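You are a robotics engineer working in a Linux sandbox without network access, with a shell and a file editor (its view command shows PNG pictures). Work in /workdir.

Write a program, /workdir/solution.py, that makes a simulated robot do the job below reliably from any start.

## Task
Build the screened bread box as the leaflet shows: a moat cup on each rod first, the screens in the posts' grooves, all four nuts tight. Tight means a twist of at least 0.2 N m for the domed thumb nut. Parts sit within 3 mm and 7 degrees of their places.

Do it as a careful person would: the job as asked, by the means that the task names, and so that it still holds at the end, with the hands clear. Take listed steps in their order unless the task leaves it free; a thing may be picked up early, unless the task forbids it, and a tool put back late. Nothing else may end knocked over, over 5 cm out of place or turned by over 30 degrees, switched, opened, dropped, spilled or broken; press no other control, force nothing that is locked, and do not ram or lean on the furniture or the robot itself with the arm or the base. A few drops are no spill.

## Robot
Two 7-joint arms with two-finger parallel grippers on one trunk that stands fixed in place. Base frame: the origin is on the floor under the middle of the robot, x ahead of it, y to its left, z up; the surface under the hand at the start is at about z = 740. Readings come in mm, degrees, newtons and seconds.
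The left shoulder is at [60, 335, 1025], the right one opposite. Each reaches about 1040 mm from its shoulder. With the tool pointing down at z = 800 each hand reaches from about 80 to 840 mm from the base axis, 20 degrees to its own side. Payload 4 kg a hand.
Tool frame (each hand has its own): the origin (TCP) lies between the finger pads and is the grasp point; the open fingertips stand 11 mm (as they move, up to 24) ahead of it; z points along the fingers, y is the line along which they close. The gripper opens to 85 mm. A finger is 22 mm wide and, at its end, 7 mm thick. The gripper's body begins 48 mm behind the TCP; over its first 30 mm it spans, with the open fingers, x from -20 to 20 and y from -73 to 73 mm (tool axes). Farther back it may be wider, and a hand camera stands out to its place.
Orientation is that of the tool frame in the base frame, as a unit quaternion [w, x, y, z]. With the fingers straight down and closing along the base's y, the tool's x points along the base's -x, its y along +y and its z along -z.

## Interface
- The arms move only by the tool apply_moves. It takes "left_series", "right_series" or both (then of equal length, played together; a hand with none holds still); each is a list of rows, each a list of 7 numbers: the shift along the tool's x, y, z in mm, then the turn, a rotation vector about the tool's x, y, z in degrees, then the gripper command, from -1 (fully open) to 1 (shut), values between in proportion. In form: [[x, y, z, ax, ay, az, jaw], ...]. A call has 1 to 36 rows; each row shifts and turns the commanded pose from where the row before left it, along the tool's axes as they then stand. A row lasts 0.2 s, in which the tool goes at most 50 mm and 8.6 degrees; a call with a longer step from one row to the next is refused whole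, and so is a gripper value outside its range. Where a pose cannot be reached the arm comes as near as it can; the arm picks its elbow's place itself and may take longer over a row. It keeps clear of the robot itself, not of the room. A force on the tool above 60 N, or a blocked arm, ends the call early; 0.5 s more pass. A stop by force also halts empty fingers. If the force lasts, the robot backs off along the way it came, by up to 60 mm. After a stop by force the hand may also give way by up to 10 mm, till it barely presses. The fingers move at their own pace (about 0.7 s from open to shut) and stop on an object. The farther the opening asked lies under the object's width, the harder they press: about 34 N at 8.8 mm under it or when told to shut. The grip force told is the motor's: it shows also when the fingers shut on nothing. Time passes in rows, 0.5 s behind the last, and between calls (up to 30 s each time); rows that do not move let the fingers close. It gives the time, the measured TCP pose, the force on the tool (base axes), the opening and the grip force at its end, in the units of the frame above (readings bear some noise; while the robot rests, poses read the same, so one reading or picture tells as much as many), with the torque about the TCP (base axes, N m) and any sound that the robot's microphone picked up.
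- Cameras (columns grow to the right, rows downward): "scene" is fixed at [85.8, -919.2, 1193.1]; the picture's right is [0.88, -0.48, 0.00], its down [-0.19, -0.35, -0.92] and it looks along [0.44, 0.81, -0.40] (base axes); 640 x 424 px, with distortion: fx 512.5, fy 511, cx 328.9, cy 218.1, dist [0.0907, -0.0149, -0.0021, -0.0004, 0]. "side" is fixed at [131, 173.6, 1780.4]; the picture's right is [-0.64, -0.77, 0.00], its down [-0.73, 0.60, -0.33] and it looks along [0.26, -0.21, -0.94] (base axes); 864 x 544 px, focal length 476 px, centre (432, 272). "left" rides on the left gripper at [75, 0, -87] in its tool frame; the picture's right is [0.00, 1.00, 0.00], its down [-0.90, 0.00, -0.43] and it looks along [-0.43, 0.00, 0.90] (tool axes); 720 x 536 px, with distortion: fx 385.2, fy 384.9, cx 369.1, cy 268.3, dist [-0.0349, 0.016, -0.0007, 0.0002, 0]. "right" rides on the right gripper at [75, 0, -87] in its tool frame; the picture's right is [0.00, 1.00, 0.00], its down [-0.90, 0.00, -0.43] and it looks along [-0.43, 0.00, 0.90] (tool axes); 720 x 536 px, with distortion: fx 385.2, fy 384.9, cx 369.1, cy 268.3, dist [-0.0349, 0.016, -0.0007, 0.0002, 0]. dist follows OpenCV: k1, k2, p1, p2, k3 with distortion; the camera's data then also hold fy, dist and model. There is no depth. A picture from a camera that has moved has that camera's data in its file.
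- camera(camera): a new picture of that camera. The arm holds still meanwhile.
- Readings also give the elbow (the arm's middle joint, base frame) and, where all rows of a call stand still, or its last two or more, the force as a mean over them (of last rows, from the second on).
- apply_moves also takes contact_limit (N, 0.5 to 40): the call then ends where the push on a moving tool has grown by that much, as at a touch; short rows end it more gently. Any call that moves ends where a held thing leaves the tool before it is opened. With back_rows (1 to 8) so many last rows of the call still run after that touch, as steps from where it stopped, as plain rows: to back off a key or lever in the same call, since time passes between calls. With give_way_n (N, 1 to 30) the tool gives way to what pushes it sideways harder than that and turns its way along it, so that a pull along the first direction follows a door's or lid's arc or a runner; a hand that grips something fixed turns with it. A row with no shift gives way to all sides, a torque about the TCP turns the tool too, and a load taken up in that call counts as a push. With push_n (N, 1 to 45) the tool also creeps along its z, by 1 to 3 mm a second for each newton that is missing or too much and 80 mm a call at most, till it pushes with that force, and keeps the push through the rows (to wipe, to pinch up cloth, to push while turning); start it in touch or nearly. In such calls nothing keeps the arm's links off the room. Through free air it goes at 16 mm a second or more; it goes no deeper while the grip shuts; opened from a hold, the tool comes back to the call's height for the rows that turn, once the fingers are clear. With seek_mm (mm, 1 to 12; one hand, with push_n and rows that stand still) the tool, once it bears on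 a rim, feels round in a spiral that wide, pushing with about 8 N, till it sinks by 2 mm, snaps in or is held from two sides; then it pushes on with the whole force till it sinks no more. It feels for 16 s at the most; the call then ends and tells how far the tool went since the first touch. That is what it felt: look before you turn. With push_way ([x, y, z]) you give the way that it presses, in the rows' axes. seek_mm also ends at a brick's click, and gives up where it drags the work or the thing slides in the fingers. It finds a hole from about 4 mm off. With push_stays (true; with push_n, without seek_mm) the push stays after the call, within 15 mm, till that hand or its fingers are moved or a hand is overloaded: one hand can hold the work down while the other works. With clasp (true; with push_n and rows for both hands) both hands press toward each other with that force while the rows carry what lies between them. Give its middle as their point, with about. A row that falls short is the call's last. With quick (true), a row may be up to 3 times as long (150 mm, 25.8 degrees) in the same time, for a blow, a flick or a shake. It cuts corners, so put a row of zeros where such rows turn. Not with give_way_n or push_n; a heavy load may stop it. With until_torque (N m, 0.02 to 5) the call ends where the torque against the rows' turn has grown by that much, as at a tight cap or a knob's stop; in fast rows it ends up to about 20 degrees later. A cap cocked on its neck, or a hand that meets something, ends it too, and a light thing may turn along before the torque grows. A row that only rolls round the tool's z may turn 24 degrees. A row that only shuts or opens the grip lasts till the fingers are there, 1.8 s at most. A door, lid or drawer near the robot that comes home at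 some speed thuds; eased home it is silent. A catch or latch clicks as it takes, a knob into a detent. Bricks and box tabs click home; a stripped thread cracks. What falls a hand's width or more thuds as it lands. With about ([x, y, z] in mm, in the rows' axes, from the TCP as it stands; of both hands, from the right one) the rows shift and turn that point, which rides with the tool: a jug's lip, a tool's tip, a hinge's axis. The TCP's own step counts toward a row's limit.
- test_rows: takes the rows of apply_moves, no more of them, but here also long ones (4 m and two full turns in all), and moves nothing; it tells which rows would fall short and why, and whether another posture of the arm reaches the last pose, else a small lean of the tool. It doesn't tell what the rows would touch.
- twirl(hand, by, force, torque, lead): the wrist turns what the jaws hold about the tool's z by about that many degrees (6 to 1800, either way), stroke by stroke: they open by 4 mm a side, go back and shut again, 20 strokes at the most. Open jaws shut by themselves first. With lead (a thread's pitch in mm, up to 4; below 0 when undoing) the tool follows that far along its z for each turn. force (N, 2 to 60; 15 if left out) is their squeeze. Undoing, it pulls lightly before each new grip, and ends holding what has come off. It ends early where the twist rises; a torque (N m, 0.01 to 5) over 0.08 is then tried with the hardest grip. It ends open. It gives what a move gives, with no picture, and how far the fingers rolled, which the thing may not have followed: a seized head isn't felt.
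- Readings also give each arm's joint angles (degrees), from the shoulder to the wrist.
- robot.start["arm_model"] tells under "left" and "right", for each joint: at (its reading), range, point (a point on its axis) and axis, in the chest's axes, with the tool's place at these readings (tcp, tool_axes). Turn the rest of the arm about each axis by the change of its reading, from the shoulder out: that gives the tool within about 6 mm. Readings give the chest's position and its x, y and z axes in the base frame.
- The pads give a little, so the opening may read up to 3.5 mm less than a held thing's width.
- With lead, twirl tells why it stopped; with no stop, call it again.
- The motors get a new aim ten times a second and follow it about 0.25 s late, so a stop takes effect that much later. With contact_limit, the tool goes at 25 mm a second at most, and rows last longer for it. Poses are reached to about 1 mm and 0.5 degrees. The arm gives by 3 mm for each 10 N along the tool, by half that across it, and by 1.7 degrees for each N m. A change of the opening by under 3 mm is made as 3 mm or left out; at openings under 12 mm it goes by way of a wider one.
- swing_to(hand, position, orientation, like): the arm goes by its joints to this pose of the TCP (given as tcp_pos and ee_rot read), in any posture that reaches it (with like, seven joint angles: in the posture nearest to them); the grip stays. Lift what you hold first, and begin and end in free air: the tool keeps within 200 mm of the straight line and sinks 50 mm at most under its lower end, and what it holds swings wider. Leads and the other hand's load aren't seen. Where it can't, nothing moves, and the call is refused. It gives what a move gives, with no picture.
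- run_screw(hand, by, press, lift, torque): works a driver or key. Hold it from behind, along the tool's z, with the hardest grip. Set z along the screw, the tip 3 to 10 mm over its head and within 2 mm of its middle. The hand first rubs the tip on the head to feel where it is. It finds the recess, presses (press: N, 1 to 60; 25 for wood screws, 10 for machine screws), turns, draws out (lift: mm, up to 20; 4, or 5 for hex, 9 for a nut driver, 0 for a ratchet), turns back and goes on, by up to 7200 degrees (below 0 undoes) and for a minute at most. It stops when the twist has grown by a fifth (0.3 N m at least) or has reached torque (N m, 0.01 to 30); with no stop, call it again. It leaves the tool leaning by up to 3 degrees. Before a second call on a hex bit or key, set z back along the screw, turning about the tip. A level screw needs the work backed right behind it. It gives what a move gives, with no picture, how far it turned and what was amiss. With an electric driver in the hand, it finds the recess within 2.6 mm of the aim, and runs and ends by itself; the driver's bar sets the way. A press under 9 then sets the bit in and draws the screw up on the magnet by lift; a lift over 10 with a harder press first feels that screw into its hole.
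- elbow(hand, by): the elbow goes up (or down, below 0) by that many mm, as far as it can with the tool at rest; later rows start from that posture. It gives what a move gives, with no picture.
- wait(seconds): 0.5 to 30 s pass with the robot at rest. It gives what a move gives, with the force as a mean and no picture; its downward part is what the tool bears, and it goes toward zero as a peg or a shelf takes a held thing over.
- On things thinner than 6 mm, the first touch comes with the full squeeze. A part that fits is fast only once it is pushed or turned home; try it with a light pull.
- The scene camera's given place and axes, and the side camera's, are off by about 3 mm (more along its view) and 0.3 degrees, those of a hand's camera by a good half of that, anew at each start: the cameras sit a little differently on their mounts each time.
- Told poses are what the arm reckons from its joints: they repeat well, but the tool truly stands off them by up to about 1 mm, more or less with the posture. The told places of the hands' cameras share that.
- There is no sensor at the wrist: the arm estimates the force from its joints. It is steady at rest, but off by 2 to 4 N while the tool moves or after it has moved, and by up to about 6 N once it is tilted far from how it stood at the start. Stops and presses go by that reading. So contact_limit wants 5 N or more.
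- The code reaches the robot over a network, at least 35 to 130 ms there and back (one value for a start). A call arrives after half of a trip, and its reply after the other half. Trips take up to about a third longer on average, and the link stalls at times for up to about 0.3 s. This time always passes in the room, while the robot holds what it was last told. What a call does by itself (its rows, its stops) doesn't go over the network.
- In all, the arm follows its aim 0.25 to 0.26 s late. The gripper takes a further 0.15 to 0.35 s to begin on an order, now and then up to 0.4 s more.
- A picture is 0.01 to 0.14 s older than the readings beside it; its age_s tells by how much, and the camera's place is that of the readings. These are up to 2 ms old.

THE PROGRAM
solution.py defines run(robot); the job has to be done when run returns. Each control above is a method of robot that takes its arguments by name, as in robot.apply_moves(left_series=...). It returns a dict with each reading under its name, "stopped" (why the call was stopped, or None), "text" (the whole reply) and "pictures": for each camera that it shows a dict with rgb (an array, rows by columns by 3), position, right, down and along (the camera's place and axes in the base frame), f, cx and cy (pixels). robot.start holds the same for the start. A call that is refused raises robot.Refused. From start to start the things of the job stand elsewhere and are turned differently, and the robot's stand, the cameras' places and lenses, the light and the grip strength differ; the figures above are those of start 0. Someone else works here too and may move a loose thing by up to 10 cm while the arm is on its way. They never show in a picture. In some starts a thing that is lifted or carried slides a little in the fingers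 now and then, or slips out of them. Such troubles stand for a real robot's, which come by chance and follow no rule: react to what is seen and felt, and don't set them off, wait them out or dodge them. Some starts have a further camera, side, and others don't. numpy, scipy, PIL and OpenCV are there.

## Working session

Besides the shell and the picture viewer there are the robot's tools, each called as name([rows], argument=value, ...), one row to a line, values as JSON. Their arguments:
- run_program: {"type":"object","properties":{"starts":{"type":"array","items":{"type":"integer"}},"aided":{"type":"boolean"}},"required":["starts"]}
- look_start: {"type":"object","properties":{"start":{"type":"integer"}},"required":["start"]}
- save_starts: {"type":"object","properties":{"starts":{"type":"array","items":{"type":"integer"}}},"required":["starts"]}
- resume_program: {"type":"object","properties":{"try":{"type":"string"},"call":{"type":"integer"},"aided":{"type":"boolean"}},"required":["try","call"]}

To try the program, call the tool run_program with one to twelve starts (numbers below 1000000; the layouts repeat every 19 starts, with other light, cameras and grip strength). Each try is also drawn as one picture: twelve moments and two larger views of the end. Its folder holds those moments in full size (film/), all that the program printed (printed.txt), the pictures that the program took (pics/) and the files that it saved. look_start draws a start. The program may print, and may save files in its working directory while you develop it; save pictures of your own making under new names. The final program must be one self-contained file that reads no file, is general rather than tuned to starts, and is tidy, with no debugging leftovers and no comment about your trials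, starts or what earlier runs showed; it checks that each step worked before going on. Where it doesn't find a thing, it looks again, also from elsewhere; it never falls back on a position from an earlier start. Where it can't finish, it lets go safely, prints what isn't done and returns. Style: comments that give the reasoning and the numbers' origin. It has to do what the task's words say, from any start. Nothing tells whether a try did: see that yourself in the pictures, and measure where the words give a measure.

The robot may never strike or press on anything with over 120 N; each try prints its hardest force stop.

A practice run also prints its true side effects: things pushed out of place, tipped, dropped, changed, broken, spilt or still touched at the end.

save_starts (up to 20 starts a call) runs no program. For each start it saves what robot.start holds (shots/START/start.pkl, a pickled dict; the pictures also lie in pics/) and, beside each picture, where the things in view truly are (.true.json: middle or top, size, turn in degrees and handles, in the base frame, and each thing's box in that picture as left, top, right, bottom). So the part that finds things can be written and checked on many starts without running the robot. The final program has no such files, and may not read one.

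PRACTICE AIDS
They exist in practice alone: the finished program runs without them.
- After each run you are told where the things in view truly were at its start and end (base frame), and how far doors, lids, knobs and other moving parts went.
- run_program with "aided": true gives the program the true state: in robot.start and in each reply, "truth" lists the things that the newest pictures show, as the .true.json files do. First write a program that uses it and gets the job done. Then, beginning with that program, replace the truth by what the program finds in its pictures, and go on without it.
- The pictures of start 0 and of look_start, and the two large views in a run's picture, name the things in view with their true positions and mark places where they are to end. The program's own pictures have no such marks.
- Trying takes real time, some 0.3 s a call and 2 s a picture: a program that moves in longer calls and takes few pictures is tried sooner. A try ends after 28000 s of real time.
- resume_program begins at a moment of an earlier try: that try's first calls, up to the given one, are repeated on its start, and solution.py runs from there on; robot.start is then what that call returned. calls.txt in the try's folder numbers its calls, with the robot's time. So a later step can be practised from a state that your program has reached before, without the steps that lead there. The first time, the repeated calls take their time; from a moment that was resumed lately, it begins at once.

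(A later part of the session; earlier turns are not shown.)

```bash
cd /workdir; ls; wc -l src/*.py; cat mk.sh; ls exp; ls runs 2>/dev/null | tail -30
```

```text
base.py
brief.sh
calib.py
calls.py
cand.py
closeset.pkl
closeset.py
crop.py
cups.py
dev.py
drift.py
ed.py
exp
fallen.py
fits.pkl
kin_test.py
layouts.png
lib_dev.py
lie.py
lie2.py
lie3.py
lie4.py
lie_cup.pkl
lie_nut.pkl
maps.py
misses.py
mk.sh
mkres.py
mock.py
mont.py
nb.sh
nutcrop.py
nutfit.py
nuts.pkl
nuts.py
o1.txt
o2.txt
par.sh
pics
plinthtrack.py
postchk.py
postyaw.py
rec.py
redo.py
regress.py
regsum.py
resurvey.py
runs
scrtest.py
shots
show.py
slides.py
slipstat.py
solution.py
spots.pkl
spots.py
src
src_025
src_027
src_029
src_030
src_033
start0
stats1.py
stiff.py
stn.py
strokes.py
strokes2.py
svy.py
swingchk.py
t.py
t2.py
tbl.py
track.py
track2.py
truths.txt
v1.png
v2.png
w1.pkl
w2.pkl
w3.pkl
weak.py
why.py
why2.py
worlds.py
worlds1.pkl
worlds2.pkl
xkin.py
xstart.py
   162 src/a_geo.py
   165 src/b_shapes.py
   248 src/c_arm.py
   433 src/d_sight.py
   165 src/e_steps.py
   241 src/f_plan.py
   769 src/g_job.py
  2183 total
cat src/*.py "$@" rec.py > solution.py
barpinch.py
bartouch.py
cup.py
cup2.py
drop.py
flat.py
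flat2.py
floor.py
floor2.py
fs.py
nut.py
post.py
roofonly.py
scr.py
state.py
stop.py
survey.py
tight.py
trunk.py
030_start46
030_start47
030_start50
030_start52
030_start53
030_start55
030_start68
031_start52
032_start55
033_start57
033_start59
033_start61
033_start62
033_start64
033_start66
033_start67
033_start70
033_start71
033_start73
033_start74
033_start75
034_start57
035_start57
036_start57
037_start57
038_start57
039_start57
040_start57
041_start57
042_start57
```

```bash
cd /workdir; cat src/a_geo.py src/b_shapes.py src/c_arm.py
```

```text
"""Builds the screened bread box: cups, floor, posts, screens, roof, nuts.

Lengths are in mm and angles in degrees, in the base frame unless a comment says otherwise.
Every part goes the same way: find it, plan grip and path, look again from close by, take it,
line it up with its seat as both hand cameras see it, feel it down, let go, and look at the result.
"""
import collections
import functools
import itertools

import cv2
import numpy as np
from scipy.linalg import block_diag
from scipy.spatial.transform import Rotation

X, Y, Z = np.eye(3)


class Trouble(Exception):
    """A step did not work out; the text says what was seen or felt."""


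# ------------------------------------------------------------------ poses (4 x 4 matrices)

def shift(x=0.0, y=0.0, z=0.0):
    pose = np.eye(4)
    pose[:3, 3] = x, y, z
    return pose


def turn(axis, degrees=1.0):
    """The rotation by the rotation vector axis * degrees."""
    pose = np.eye(4)
    pose[:3, :3] = Rotation.from_rotvec(np.radians(np.multiply(axis, degrees))).as_matrix()
    return pose


def frame(origin, x, z):
    """The pose at origin whose z axis is z and whose x axis is as near to x as can be."""
    z = unit(z)
    y = unit(np.cross(z, x))
    pose = shift(*origin)
    pose[:3, :3] = np.column_stack([np.cross(y, z), y, z])
    return pose


def unit(v):
    return v / np.maximum(np.linalg.norm(v, axis=-1, keepdims=True), 1e-9)


def inv(pose):
    return np.linalg.inv(pose)


def moved(pose, points):
    return points @ pose[:3, :3].T + pose[:3, 3]


def upright(position, yaw):
    return shift(*position) @ turn(Z, yaw)


def downward(yaw, lean=0.0):
    """The tool pointing down, then leaning so that it points toward the bearing yaw.
    With a lean above 0 the hand camera is on the low side."""
    return turn(Z, yaw) @ turn(Y, 180 - lean)


def yaw_of(pose):
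    return np.degrees(np.arctan2(pose[1, 0], pose[0, 0]))


def tilt_of(pose):
    return np.degrees(np.arccos(np.clip(pose[2, 2], -1, 1)))


def wrap(angle, period=360):
    return (angle + period / 2) % period - period / 2


def at_height(pose, z):
    return shift(z=z - pose[2, 3]) @ pose


def difference(pose, other):
    """The shift and the rotation vector (base axes) that lead from other to pose."""
    spin = Rotation.from_matrix(pose[:3, :3] @ other[:3, :3].T).as_rotvec(degrees=True)
    return np.r_[pose[:3, 3] - other[:3, 3], spin]


def nudged(pose, change):
    """The reverse of difference: pose, shifted and turned about its own origin."""
    result = turn(change[3:]) @ pose
    result[:3, 3] = pose[:3, 3] + change[:3]
    return result


def nearest(poses, pose):
    """The index of the nearest of some poses; a degree counts as a mm."""
    return int(np.argmin([np.linalg.norm(difference(each, pose)) for each in poses]))


def steps(start, end, mm, degrees):
    """Poses on the straight way from start to end, at most mm and degrees apart."""
    change = difference(end, start)
    count = int(max(np.linalg.norm(change[:3]) / mm, np.linalg.norm(change[3:]) / degrees)) + 1
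    return [nudged(start, change * k / count) for k in range(1, count + 1)]


# ------------------------------------------------------------------ boxes
# A box is a 5 x 3 array: its middle, its three axes and its half sizes.

def box(x, y, z):
    """The box that spans the given ranges; a single number stands for plus and minus it."""
    ranges = np.array([(-r, r) if np.isscalar(r) else r for r in (x, y, z)], float)
    return np.vstack([ranges.mean(1), np.eye(3), abs(ranges[:, 1] - ranges[:, 0]) / 2])


def beam(a, b, half_width, half_depth):
    """The box along the line from a to b."""
    a, b = np.asarray(a, float), np.asarray(b, float)
    along = unit(b - a)
    across = unit(np.cross(along, np.cross(X + 1e-3 * Y, along)))
    size = np.broadcast_arrays(half_width, half_depth, np.linalg.norm(b - a, axis=-1) / 2)
    return np.stack([(a + b) / 2, across, np.cross(along, across), along, np.stack(size, -1)], -2)


def placed(poses, boxes):
    """The boxes carried to a pose, or to each of many."""
    poses, boxes = np.asarray(poses)[..., None, :, :], np.asarray(boxes)
    result = boxes @ np.swapaxes(poses[..., :3, :3], -1, -2)
    result[..., 0, :] += poses[..., :3, 3]
    result[..., 4, :] = boxes[:, 4]
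    return result


def clearance(moving, fixed, cap=40.0):
    """For each set of boxes in moving, the least gap to a fixed box (separating axis test)."""
    flat = moving.reshape(-1, 5, 3)
    local = np.einsum('kij,nkj->nki', fixed[:, 1:4], flat[:, None, 0] - fixed[:, 0])
    apart = np.linalg.norm(np.maximum(abs(local) - fixed[:, 4], 0), axis=2)
    i, k = np.nonzero(apart - np.linalg.norm(flat[:, 4], axis=1)[:, None] < cap)
    a, b = flat[i], fixed[k]
    crossed = np.cross(a[:, 1:4, None], b[:, None, 1:4]).reshape(-1, 9, 3)
    axes = np.concatenate([a[:, 1:4], b[:, 1:4], unit(crossed)], 1)
    gap = abs(axes @ (a[:, 0] - b[:, 0])[..., None])
    for each in a, b:
        gap -= abs(axes @ each[:, 1:4].transpose(0, 2, 1)) @ each[:, 4, :, None]
    gap[np.linalg.norm(axes, axis=2) < 0.5] = -cap       # parallel edges give no axis
    least = np.full(len(flat), cap)
    np.minimum.at(least, i, gap.max((1, 2), initial=-cap))
    return least.reshape(moving.shape[:-2]).min(-1)


def hidden(eye, points, boxes):
    """Which points have a box between themselves and the eye. The boxes count as a little
    smaller than they are, so that none hides the edges on its own near side."""
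    start = np.einsum('kij,kj->ki', boxes[:, 1:4], eye - boxes[:, 0])
    way = np.einsum('kij,nj->nki', boxes[:, 1:4], points - eye) + 1e-9
    half = np.copysign(np.maximum(boxes[:, 4] - 0.15, 0), way)
    enter, leave = ((-half - start) / way).max(2), ((half - start) / way).min(2)
    return ((enter < leave) & (enter < 1) & (leave > 0.1)).any(1)


# ------------------------------------------------------------------ the kit
# Sizes were measured in hand camera pictures. A part's origin is the middle of its underside.

TABLE = 740.0
ROD_TIP, PLINTH_TOP = 181.0, 16.0                       # over the table
RODS = np.array([(90.0, 70), (90, -70), (-90, -70), (-90, 70)])
PITCH = 1.0                                              # of the rods' thread
TIGHT = 0.2                                              # N m, as the task says
BAR = 10.6                                               # the width of a screen's frame
WINDOW = shift(z=51.7) @ turn(X, 90)                     # the plane of its mesh


def rectangle(x, y):
    return np.array([(x, y), (-x, y), (-x, -y), (x, -y)], float)


def circle(radius, middle=(0, 0)):
    count = 12 if radius < 5 else 32
    angles = np.arange(count) * 2 * np.pi / count
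    return middle + radius / np.cos(np.pi / count) * np.column_stack([np.cos(angles), np.sin(angles)])


def prism(outline, low, high, parts='top foot sides', pose=np.eye(4), spacing=2.5):
    """Samples along the edges of an upright prism; a hole has its outline clockwise.
    A sample is a 5 x 3 array: the point, the edge's direction, the normals of the two faces that
    meet there, and flags (an edge of a round side shows only as its contour; the top outline)."""
    corners = np.column_stack([outline, np.zeros(len(outline))])
    ahead = np.roll(corners, -1, 0)
    normals = np.cross(unit(ahead - corners), Z)
    edges = []
    for a, b, normal, before in zip(corners, ahead, normals, np.roll(normals, 1, 0)):
        if 'top' in parts:
            edges.append((a + high * Z, b + high * Z, Z, normal, (0, 1, 0)))
        if 'foot' in parts:
            edges.append((a + low * Z, b + low * Z, -Z, normal, (0, 0, 0)))
        if 'sides' in parts:
            edges.append((a + low * Z, a + high * Z, before, normal, (before @ normal > 0.5, 0, 0)))
    samples = []
    for a, b, one, other, flags in edges:
        count = max(round(np.linalg.norm(b - a) / spacing), 1)
        samples += [(a + (b - a) * (k + 0.5) / count, unit(b - a), one, other, flags) for k in range(count)]
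    return placed(pose, np.array(samples, float))


def star(outer, inner, points):
    """A star outline with notches on the y axis."""
    angles = np.pi / 2 + np.arange(2 * points) * np.pi / points
    return np.tile([inner, outer], points)[:, None] * np.column_stack([np.cos(angles), np.sin(angles)])


def dome(radius, low, high):
    """Samples like those of a prism, for the contour of half an ellipsoid."""
    def at(longitude, latitude):
        ball = moved(turn(Z, longitude) @ turn(Y, -latitude), X)
        return ball * (radius, radius, high - low) + low * Z, unit(ball / (radius, radius, high - low))

    samples = []
    for a, b in itertools.product(range(0, 360, 12), range(8, 88, 16)):
        for p, q in (6, 0), (0, 8):          # the edges toward the next facet round, and the next one up
            run = at(a + p + q, b + q + p)[0] - at(a + p - q, b + q - p)[0]
            samples.append((at(a + p, b + q)[0], unit(run), at(a, b)[1], at(a + 2 * p, b + 2 * q)[1], (1, 0, 0)))
    return np.array(samples, float)


def disc_boxes(radius, heights):
    """Boxes that together make the octagon inside a cylinder."""
    bar = box(radius * np.cos(np.pi / 8), radius * np.sin(np.pi / 8), heights)[None]
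    return [placed(turn(Z, 45 * k), bar)[0] for k in range(4)]


def holes(height):
    return [prism(circle(3.8, rod)[::-1], 0, height, 'top') for rod in RODS]


class Shape:
    """A kind of thing: the edges to measure it by, boxes for what it hides and blocks, and the
    turn about its z axis after which it looks the same (0 for a round thing). It is first
    spotted by a patch of colour: (colour, half length, half width, height) of a top face.
    chance is the share of its edges that a wrong guess may match; right ones match twice that.
    lookalikes are changes of its pose after which its patch looks much the same, and rocking
    tells by how much it may rest higher, and turned about its x and y axes."""

    def __init__(self, name, period, patch, edges, boxes, chance=0.27, lookalikes=(), rocking=(0.3, 0.1, 0.1)):
        self.name, self.period, self.patch, self.chance = name, period, patch, chance
        self.lookalikes, self.rocking = [np.eye(4), *lookalikes], rocking
        self.edges, self.boxes = np.concatenate(edges), np.array(boxes)
        self.height = self.edges[:, 0, 2].max()
        self.flat = patch[1] > 60        # a board or a screen
        self.round = period < 90         # it fits its seat however it is turned
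        self.spins = [turn(Z, angle) for angle in range(0, 360, period or 15)]
        # A part that has fallen over is a shape of its own: whole is then the upright shape, and
        # stance its pose in this one. kin are the ways to lie that take up much the same place.
        self.whole, self.stance, self.kin = self, np.eye(4), [self]

    def leaning(self, tilt):
        """The pose in which a round part touches the table, with its top tipped toward +x."""
        pose = turn(Y, tilt) @ shift(z=-self.height / 2)
        return shift(z=-moved(pose @ turn(Z, self.period / 2), self.edges[:, 0])[:, 2].min()) @ pose

    def tipped(self, how, tilt):
        """The shape of a round part that rests so. A nut then lies between two of its points."""
        stance, askew = self.leaning(tilt), tilt < 180
        shape = Shape(f'{self.name} {how}', 360 if askew else self.period, self.patch,
                      [placed(stance @ turn(Z, askew * self.period / 2), self.edges)], placed(stance, self.boxes),
                      self.chance, [turn(Z, yaw) for yaw in range(30, 360 * askew, 30)], (0.5, 3, 3))
        shape.whole, shape.stance, shape.kin = self, stance, self.kin
        self.kin.append(shape)
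        return shape


def window(half):
    """The corners of a screen's window, in the plane WINDOW."""
    return rectangle(half - BAR, 52.2 - BAR)


def screen_shape(name, half):
    """A screen may lean a little in its slot of the rack."""
    return Shape(name, 180, ('pine', half, 3, 104),
                 [prism(rectangle(half, 3), 0, 104, spacing=4), prism(window(half)[::-1], -3, 3, 'top foot', WINDOW, 6)],
                 [box(half, 3, (0, 104))], lookalikes=[shift(BAR), shift(-BAR)], rocking=(0.3, 1.5, 0.1))


PLINTH = Shape('plinth', 180, ('wood', 118, 98, PLINTH_TOP),
               [prism(rectangle(117.5, 97.5), 1.2, 15.3, 'top foot', spacing=6)]
               + [prism(circle(2.8, rod), PLINTH_TOP, 180.5, 'top sides', spacing=5) for rod in RODS],
               [box(117.5, 97.5, (1.2, 15.3))]
               + [box((x - 2, x + 2), (y - 2, y + 2), (PLINTH_TOP, ROD_TIP)) for x, y in RODS])
CUP = Shape('cup', 0, ('teal', 23, 23, 16),
            [prism(circle(22.75), 0, 16.5), prism(circle(20)[::-1], 0, 16.5, 'top'),
             prism(circle(7.85), 4, 32.2, 'top sides'), prism(circle(3.5)[::-1], 0, 32.2, 'top')],
            disc_boxes(22.7, (0, 16.5)) + disc_boxes(7.8, (0, 32)))
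FLOOR = Shape('floor board', 180, ('wood', 105, 85, 12),
              [prism(rectangle(105, 85), 0.1, 12.7, 'top foot', spacing=6),
               prism(rectangle(101.5, 81.5)[::-1], 8, 12.7, 'top', spacing=6)] + holes(8),
              [box(105, 85, (0, 8))] + [box(105, (s * 81.5, s * 85), (8, 12.7)) for s in (1, -1)]
              + [box((s * 101.5, s * 105), 85, (8, 12.7)) for s in (1, -1)])
POST = Shape('post', 360, ('wood', 11, 11, 105),     # its grooves face its +x and +y
             [prism(np.array([(-11, -11), (11, -11), (11, -3.7), (6, -3.7), (6, 3.7), (11, 3.7), (11, 11),
                              (3.7, 11), (3.7, 6), (-3.7, 6), (-3.7, 11), (-11, 11)]), 0, 105),
              prism(circle(3.75)[::-1], 0, 105, 'top')],
             [box((-11, 6), (-11, 6), (0, 105)), box((3.7, 11), (3.7, 11), (0, 105)),
              box(11, (-11, -3.7), (0, 105)), box((-11, -3.7), 11, (0, 105))],
             chance=0.33, lookalikes=[turn(Z, angle) for angle in (90, 180, 270)])
FALLEN_POST = Shape('fallen post', 180, ('wood', 52, 11, 22),     # one of its ends may lie on something
                    [prism(rectangle(52.5, 11), 0, 22, spacing=3)], [box(52.5, 11, (0, 22))], chance=0.33,
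                    lookalikes=[shift(z=0.9 * abs(slope)) @ turn(Y, slope) for slope in (10, -10, 20, -20)],
                    rocking=(4, 5, 5))
FALLEN_POST.whole = POST
LONG_SCREEN, SHORT_SCREEN = screen_shape('long screen', 83), screen_shape('short screen', 63)
ROOF = Shape('roof', 360, ('wood', 61, 46, 14),   # the hatch's knob lies toward its -y
             [prism(rectangle(105.3, 85.3), 0, 8, 'top foot', spacing=6),
              prism(rectangle(60.8, 45.8), 8, 14, 'top', spacing=6),
              prism(circle(7.1, (0, -28)), 14, 32, 'top')] + holes(8),
             [box(105, 85, (0, 8)), box(61, (-46, 54), (8, 14)), box(5, (-33, -23), (14, 32))],
             lookalikes=[turn(Z, 180)])
NUT = Shape('nut', 36, ('brass', 12.5, 12.5, 14),
            [prism(star(13, 11.8, 10), 4.8, 13.8, spacing=2), prism(circle(8.4), 0, 4.8, 'foot sides'),
             dome(11.4, 13.8, 19.5), prism(circle(4.2)[::-1], 0, 0, 'foot')],
            disc_boxes(12.2, (4.8, 13.8)) + disc_boxes(8.4, (0, 17)), chance=0.17)
# The ways in which they come to rest after a fall, each on two of their rims or on one face.
NUT_ON_EDGE, NUT_ON_SIDE = NUT.tipped('on edge', 52), NUT.tipped('on its side', 90)
NUT_ON_HEAD = NUT.tipped('upside down', 180)
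CUP_ON_SIDE, CUP_ON_HEAD = CUP.tipped('on its side', 90), CUP.tipped('upside down', 134)


# ------------------------------------------------------------------ the robot

CAMERA = frame((75, 0, -87), Y, np.array([-0.4309, 0, 0.9024]))   # in the tool frame, as told
HOME = np.array([-25.0, 12, 0, 80, 0, 88, 0])   # joints: hand high, drawn in, off to its own side
SHUT, FULL_OPENING = 0.0, 85.0
TOOL_SPREAD = np.diag([0.6] * 3 + [0.08] * 3)     # told: poses are off by up to about 1 mm
MOUNT_SPREAD = np.diag([2.0] * 3 + [0.25] * 3)    # told: a good half of 3 mm and 0.3 degrees
TRUNK, NECK = box((-200, 110), 230, (0, 1000)), box((-150, 50), 50, (1000, 1800))


def fingertip(opening):
    """How far the fingertips stand ahead of the TCP. They swing on 57 mm links: the told
    11 mm when open, 24 mm when nearly shut."""
    return np.sqrt(57 ** 2 - (opening / 2 - 5.4) ** 2) - 32.7


def finger_boxes(opening):
    tip, half = fingertip(opening), opening / 2
    boxes = []
    for s in 1, -1:
        boxes += [box(11, (s * half, s * (half + 7)), (tip - 37, tip)),
                  box(11, (s * half, s * (half + 12)), (tip - 37, tip - 8))]
    return np.array(boxes)


def linkage_boxes(opening):
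    """Knuckles and finger links: told sizes, and outlines measured in pictures of the hand."""
    tip, half, knuckle = fingertip(opening), opening / 2, 63 + opening / 8.5
    boxes = [box(20, knuckle, (-78, -56)), box(20, knuckle - 8, (-56, -48))]
    for s in 1, -1:
        boxes += [box(19, (s * (half + 1), s * (half + 22)), (tip - 56, tip - 37)),
                  beam((0, s * (half + 22), tip - 45), (0, s * (knuckle - 6), -55), 14, 8)]
    return np.array(boxes)


BODY = np.array([box(38, 38, (-170, -78)), box(44, 44, (-350, -170)),               # gripper, wrist
                 box((62, 106), 16, (-115, -76)), box((38, 75), 16, (-128, -98)),   # camera, bracket
                 box((-53, -28), 18, (-120, -78)), box((0, 85), 45, (-170, -133))])  # plug, housing


def hand_boxes(opening):
    return np.concatenate([finger_boxes(opening), linkage_boxes(opening), BODY])


class Chain:
    """The joints of one arm, reckoned for many postures at once."""

    def __init__(self, model, chest):
        self.at = np.array(model['at'], float)
        self.range = np.array(model['range'], float)
        self.points = moved(chest, np.array(model['point'], float))
        self.axes = unit(np.array(model['axis'], float)) @ chest[:3, :3].T
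        x, _, z = np.array(model['tool_axes'], float)
        self.tool = chest @ frame(model['tcp'], x, z)

    def forward(self, joints):
        """The tool's poses, and the points and axes of the joints."""
        angles = np.radians(joints - self.at)[:, :, None, None]
        pose = np.tile(np.eye(4), (len(joints), 1, 1))
        points, axes = np.empty((2, len(joints), 7, 3))
        for k, (point, axis) in enumerate(zip(self.points, self.axes)):
            points[:, k] = pose[:, :3, :3] @ point + pose[:, :3, 3]
            axes[:, k] = pose[:, :3, :3] @ axis
            cross = np.cross(np.eye(3), axis)
            pose[:, :3, :3] = pose[:, :3, :3] @ (np.eye(3) + np.sin(angles[:, k]) * cross
                                                 + (1 - np.cos(angles[:, k])) * (cross @ cross))
            pose[:, :3, 3] = points[:, k] - pose[:, :3, :3] @ point
        return pose @ self.tool, points, axes

    def toward(self, joints, goal, damping=1e-3):
        """One least-motion step toward the goal, which is how the arm's own controller moves,
        and the miss before it (mm; a radian counts as 300 mm)."""
        pose, points, axes = self.forward(joints)
        spin = Rotation.from_matrix(goal[:3, :3] @ pose[:, :3, :3].transpose(0, 2, 1)).as_rotvec()
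        miss = np.concatenate([(goal[:3, 3] - pose[:, :3, 3]) / 300, spin], 1)
        columns = np.concatenate([np.cross(axes, pose[:, None, :3, 3] - points) / 300, axes], 2)
        square = columns.transpose(0, 2, 1) @ columns + damping * np.eye(6)
        step = (columns @ np.linalg.solve(square, miss[..., None]))[..., 0]
        step /= np.maximum(1, 2 * abs(step).max(1, keepdims=True))
        return joints + np.degrees(step), 300 * np.linalg.norm(miss, axis=1)

    def ease(self, joints):
        """Degrees left to the nearest joint limit, or to the upright upper arm, near which
        the shoulder would have to spin."""
        room = np.minimum(joints - self.range[:, 0], self.range[:, 1] - joints).min(-1)
        return np.minimum(room, joints[..., 1] + 3)

    def postures(self, goal):
        """A spread of postures for a pose, with shoulder and wrist bent the same way as at
        home, so that a swing between any two needs no flip."""
        low, high = (-100, 10, -130, 60, -90, 40, -170), (70, 80, 130, 110, 90, 100, 170)
        joints = np.random.default_rng(0).uniform(low, high, (70, 7))
        for damping in [3e-2] * 10 + [1e-4] * 10:
            joints, miss = self.toward(joints, goal, damping)
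        joints = wrap(joints)
        return joints[(miss < 1) & (self.ease(joints) > 3) & (joints[:, 5] > 0) & (abs(joints[:, 0]) < 125)]

    def follow(self, joints, poses):
        """The postures that the arm would pass along the poses, and the least ease on the way."""
        trace, ease = [], self.ease(joints)
        for goal in poses:
            for _ in range(3):
                joints, miss = self.toward(joints, goal)
            ease = np.minimum(ease, np.where(miss < 2, self.ease(joints), -miss))
            trace.append(joints)
        return np.array(trace), ease

    def links(self, joints):
        """Forearm and upper arm (its outer two thirds) as boxes 90 mm thick."""
        _, points, _ = self.forward(joints)
        shoulder, elbow, wrist = points[:, 1], points[:, 3], points[:, 5]
        return np.stack([beam(elbow, wrist, 45, 45), beam((2 * shoulder + elbow) / 3, elbow, 45, 45)], 1)


class Arm:
    """One arm: its readings, its moves and its camera."""

    def __init__(self, robot, name, state):
        self.robot, self.name, self.state = robot, name, state
        x, _, z = np.array(state['chest axes'], float)
        self.chain = Chain(state['arm_model'][name], frame(state['chest position'], x, z))
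        self.side = 1 if name == 'left' else -1
        self.aim = self.pose             # where the present command holds the tool, on average
        self.opening = self.width        # the commanded opening
        self.grasped = 0.0               # the thickness of what was last grasped
        self.link = self.last_seen = Link(self.pose, TOOL_SPREAD)   # the true pose, as pictures tell it
        self.mount = Link(CAMERA, MOUNT_SPREAD)
        self.other = None
        # The room that the parked arm takes, with 30 mm to spare.
        self.parked = np.concatenate([placed(self.chain.forward(HOME[None])[0][0], hand_boxes(FULL_OPENING)),
                                      self.chain.links(HOME[None])[0]])
        self.parked[:, 4] += 30

    @property
    def pose(self):
        w, x, y, z = self.state[self.name + '_ee_rot']
        pose = shift(*self.state[self.name + '_tcp_pos'])
        pose[:3, :3] = Rotation.from_quat([x, y, z, w]).as_matrix()
        return pose

    @property
    def joints(self):
        return np.array(self.state[self.name + '_joint angles'], float)

    @property
    def width(self):
        return min(self.state[self.name + '_width'], FULL_OPENING)

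    def boxes(self):
        return np.concatenate([placed(self.link.pose, hand_boxes(self.width)),
                               self.chain.links(self.joints[None])[0]])

    @property
    def holds(self):
        """Whether what was last grasped is between the shut fingers; the pads give a little."""
        return self.opening == SHUT and -3.5 < self.width - self.grasped < 2.5

    def call(self, control, **arguments):
        before, reply = self.pose, getattr(self.robot, control)(**arguments)
        self.state.update(reply)
        self.link = Link(self.link.pose @ inv(before) @ self.pose, TOOL_SPREAD)
        return reply['stopped']

    def look(self):
        picture = self.robot.camera(camera=self.name)['pictures'][self.name]
        # The camera's place is told more finely than the tool's.
        told, last = frame(picture['position'], picture['right'], picture['along']) @ inv(CAMERA), self.last_seen
        self.link = self.last_seen = Link(told, TOOL_SPREAD)
        if np.linalg.norm(difference(told, last.expected)) < 40:     # near by, it is off by the same
            self.link.pose = last.pose @ inv(last.expected) @ told
        return Shot(picture, self)

    def aim_for(self, pose):
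        """What to command so that the tool truly comes to a pose near by."""
        return self.pose @ inv(self.link.pose) @ pose

    def move(self, *goals, opening=None, mm=40, degrees=8, **limits):
        """Goes straight from goal to goal. Returns why it stopped early, or None."""
        if opening is not None:
            self.opening = opening
        poses = [self.aim]
        for goal in goals:
            poses += steps(poses[-1], goal, mm, degrees)
        rows = [[*map(float, difference(inv(a) @ b, np.eye(4))), 1 - 2 * float(self.opening) / FULL_OPENING]
                for a, b in zip(poses, poses[1:])]
        for first in range(0, len(rows), 36):
            stopped = self.call('apply_moves', **{self.name + '_series': rows[first:first + 36]}, **limits)
            if stopped:
                self.aim = self.pose
                if 'line' in stopped:    # the commanded pose stays on the rows' line
                    fine = [p for a, b in zip(poses, poses[1:]) for p in steps(a, b, 0.2, 0.2)]
                    self.aim = fine[nearest(fine, self.aim)]
                return stopped
        arrived = np.linalg.norm(difference(self.pose, poses[-1])) < 6
        self.aim = poses[-1] if arrived else self.pose
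        return None

    def go(self, *goals, **options):
        """A move through free air, which has to arrive."""
        stopped = self.move(*goals, **options)
        miss = difference(self.pose, goals[-1])
        if stopped or np.linalg.norm(miss[:3]) > 6 or np.linalg.norm(miss[3:]) > 3:
            raise Trouble(f'the {self.name} hand did not arrive: {stopped or miss.round(1)}')
        # Each move ends about 0.4 mm off at random; a miss well beyond that is there to stay.
        self.aim = nudged(goals[-1], miss * np.where(abs(miss) > 1.3, 1, 0.3))

    def follow(self, route, force):
        """Goes slowly along a route close to things. A touch of that force is trouble."""
        for pose, opening in route:
            self.go(pose, opening=opening, mm=8, degrees=2, contact_limit=force)

    def touch(self, *goals, mm=2.5):
        """Goes slowly till it meets something. The reading of the force is rough enough to stop
        a free move now and then, so a stop has to come twice."""
        return self.move(*goals, mm=mm, contact_limit=6) and self.move(goals[-1], mm=mm, contact_limit=6)

    def grip(self, opening):
        self.move(self.aim, opening=opening)

    def grasp(self, part, thickness):
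        self.grip(SHUT)
        self.grasped = thickness
        if not self.holds:
            raise Trouble(f'the fingers shut to {self.width} mm on the {part.shape.name}')

    def feel(self):
        """Feels round on a rim for the hole, and pushes down into it."""
        self.call('apply_moves', **{self.name + '_series': [[0, 0, 0, 0, 0, 0, 1]] * 3},
                  push_n=8, seek_mm=3, push_way=(-self.pose[2, :3]).tolist())
        self.aim = self.pose

    def swing(self, joints):
        """Goes by the joints to a posture; in two halves where the whole swing is refused."""
        goal = self.chain.forward(joints[None])[0][0]
        x, y, z, w = map(float, Rotation.from_matrix(goal[:3, :3]).as_quat())
        try:
            stopped = self.call('swing_to', hand=self.name, position=goal[:3, 3].tolist(),
                                orientation=[w, x, y, z], like=joints.tolist())
        except self.robot.Refused as refusal:
            if abs(joints - self.joints).max() < 25:
                raise Trouble(f'the {self.name} arm cannot swing: {refusal}')
            self.swing((self.joints + joints) / 2)
            return self.swing(joints)
        self.aim = self.pose if stopped else goal
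        if stopped:
            raise Trouble(f'the {self.name} arm was stopped in a swing: {stopped}')
```

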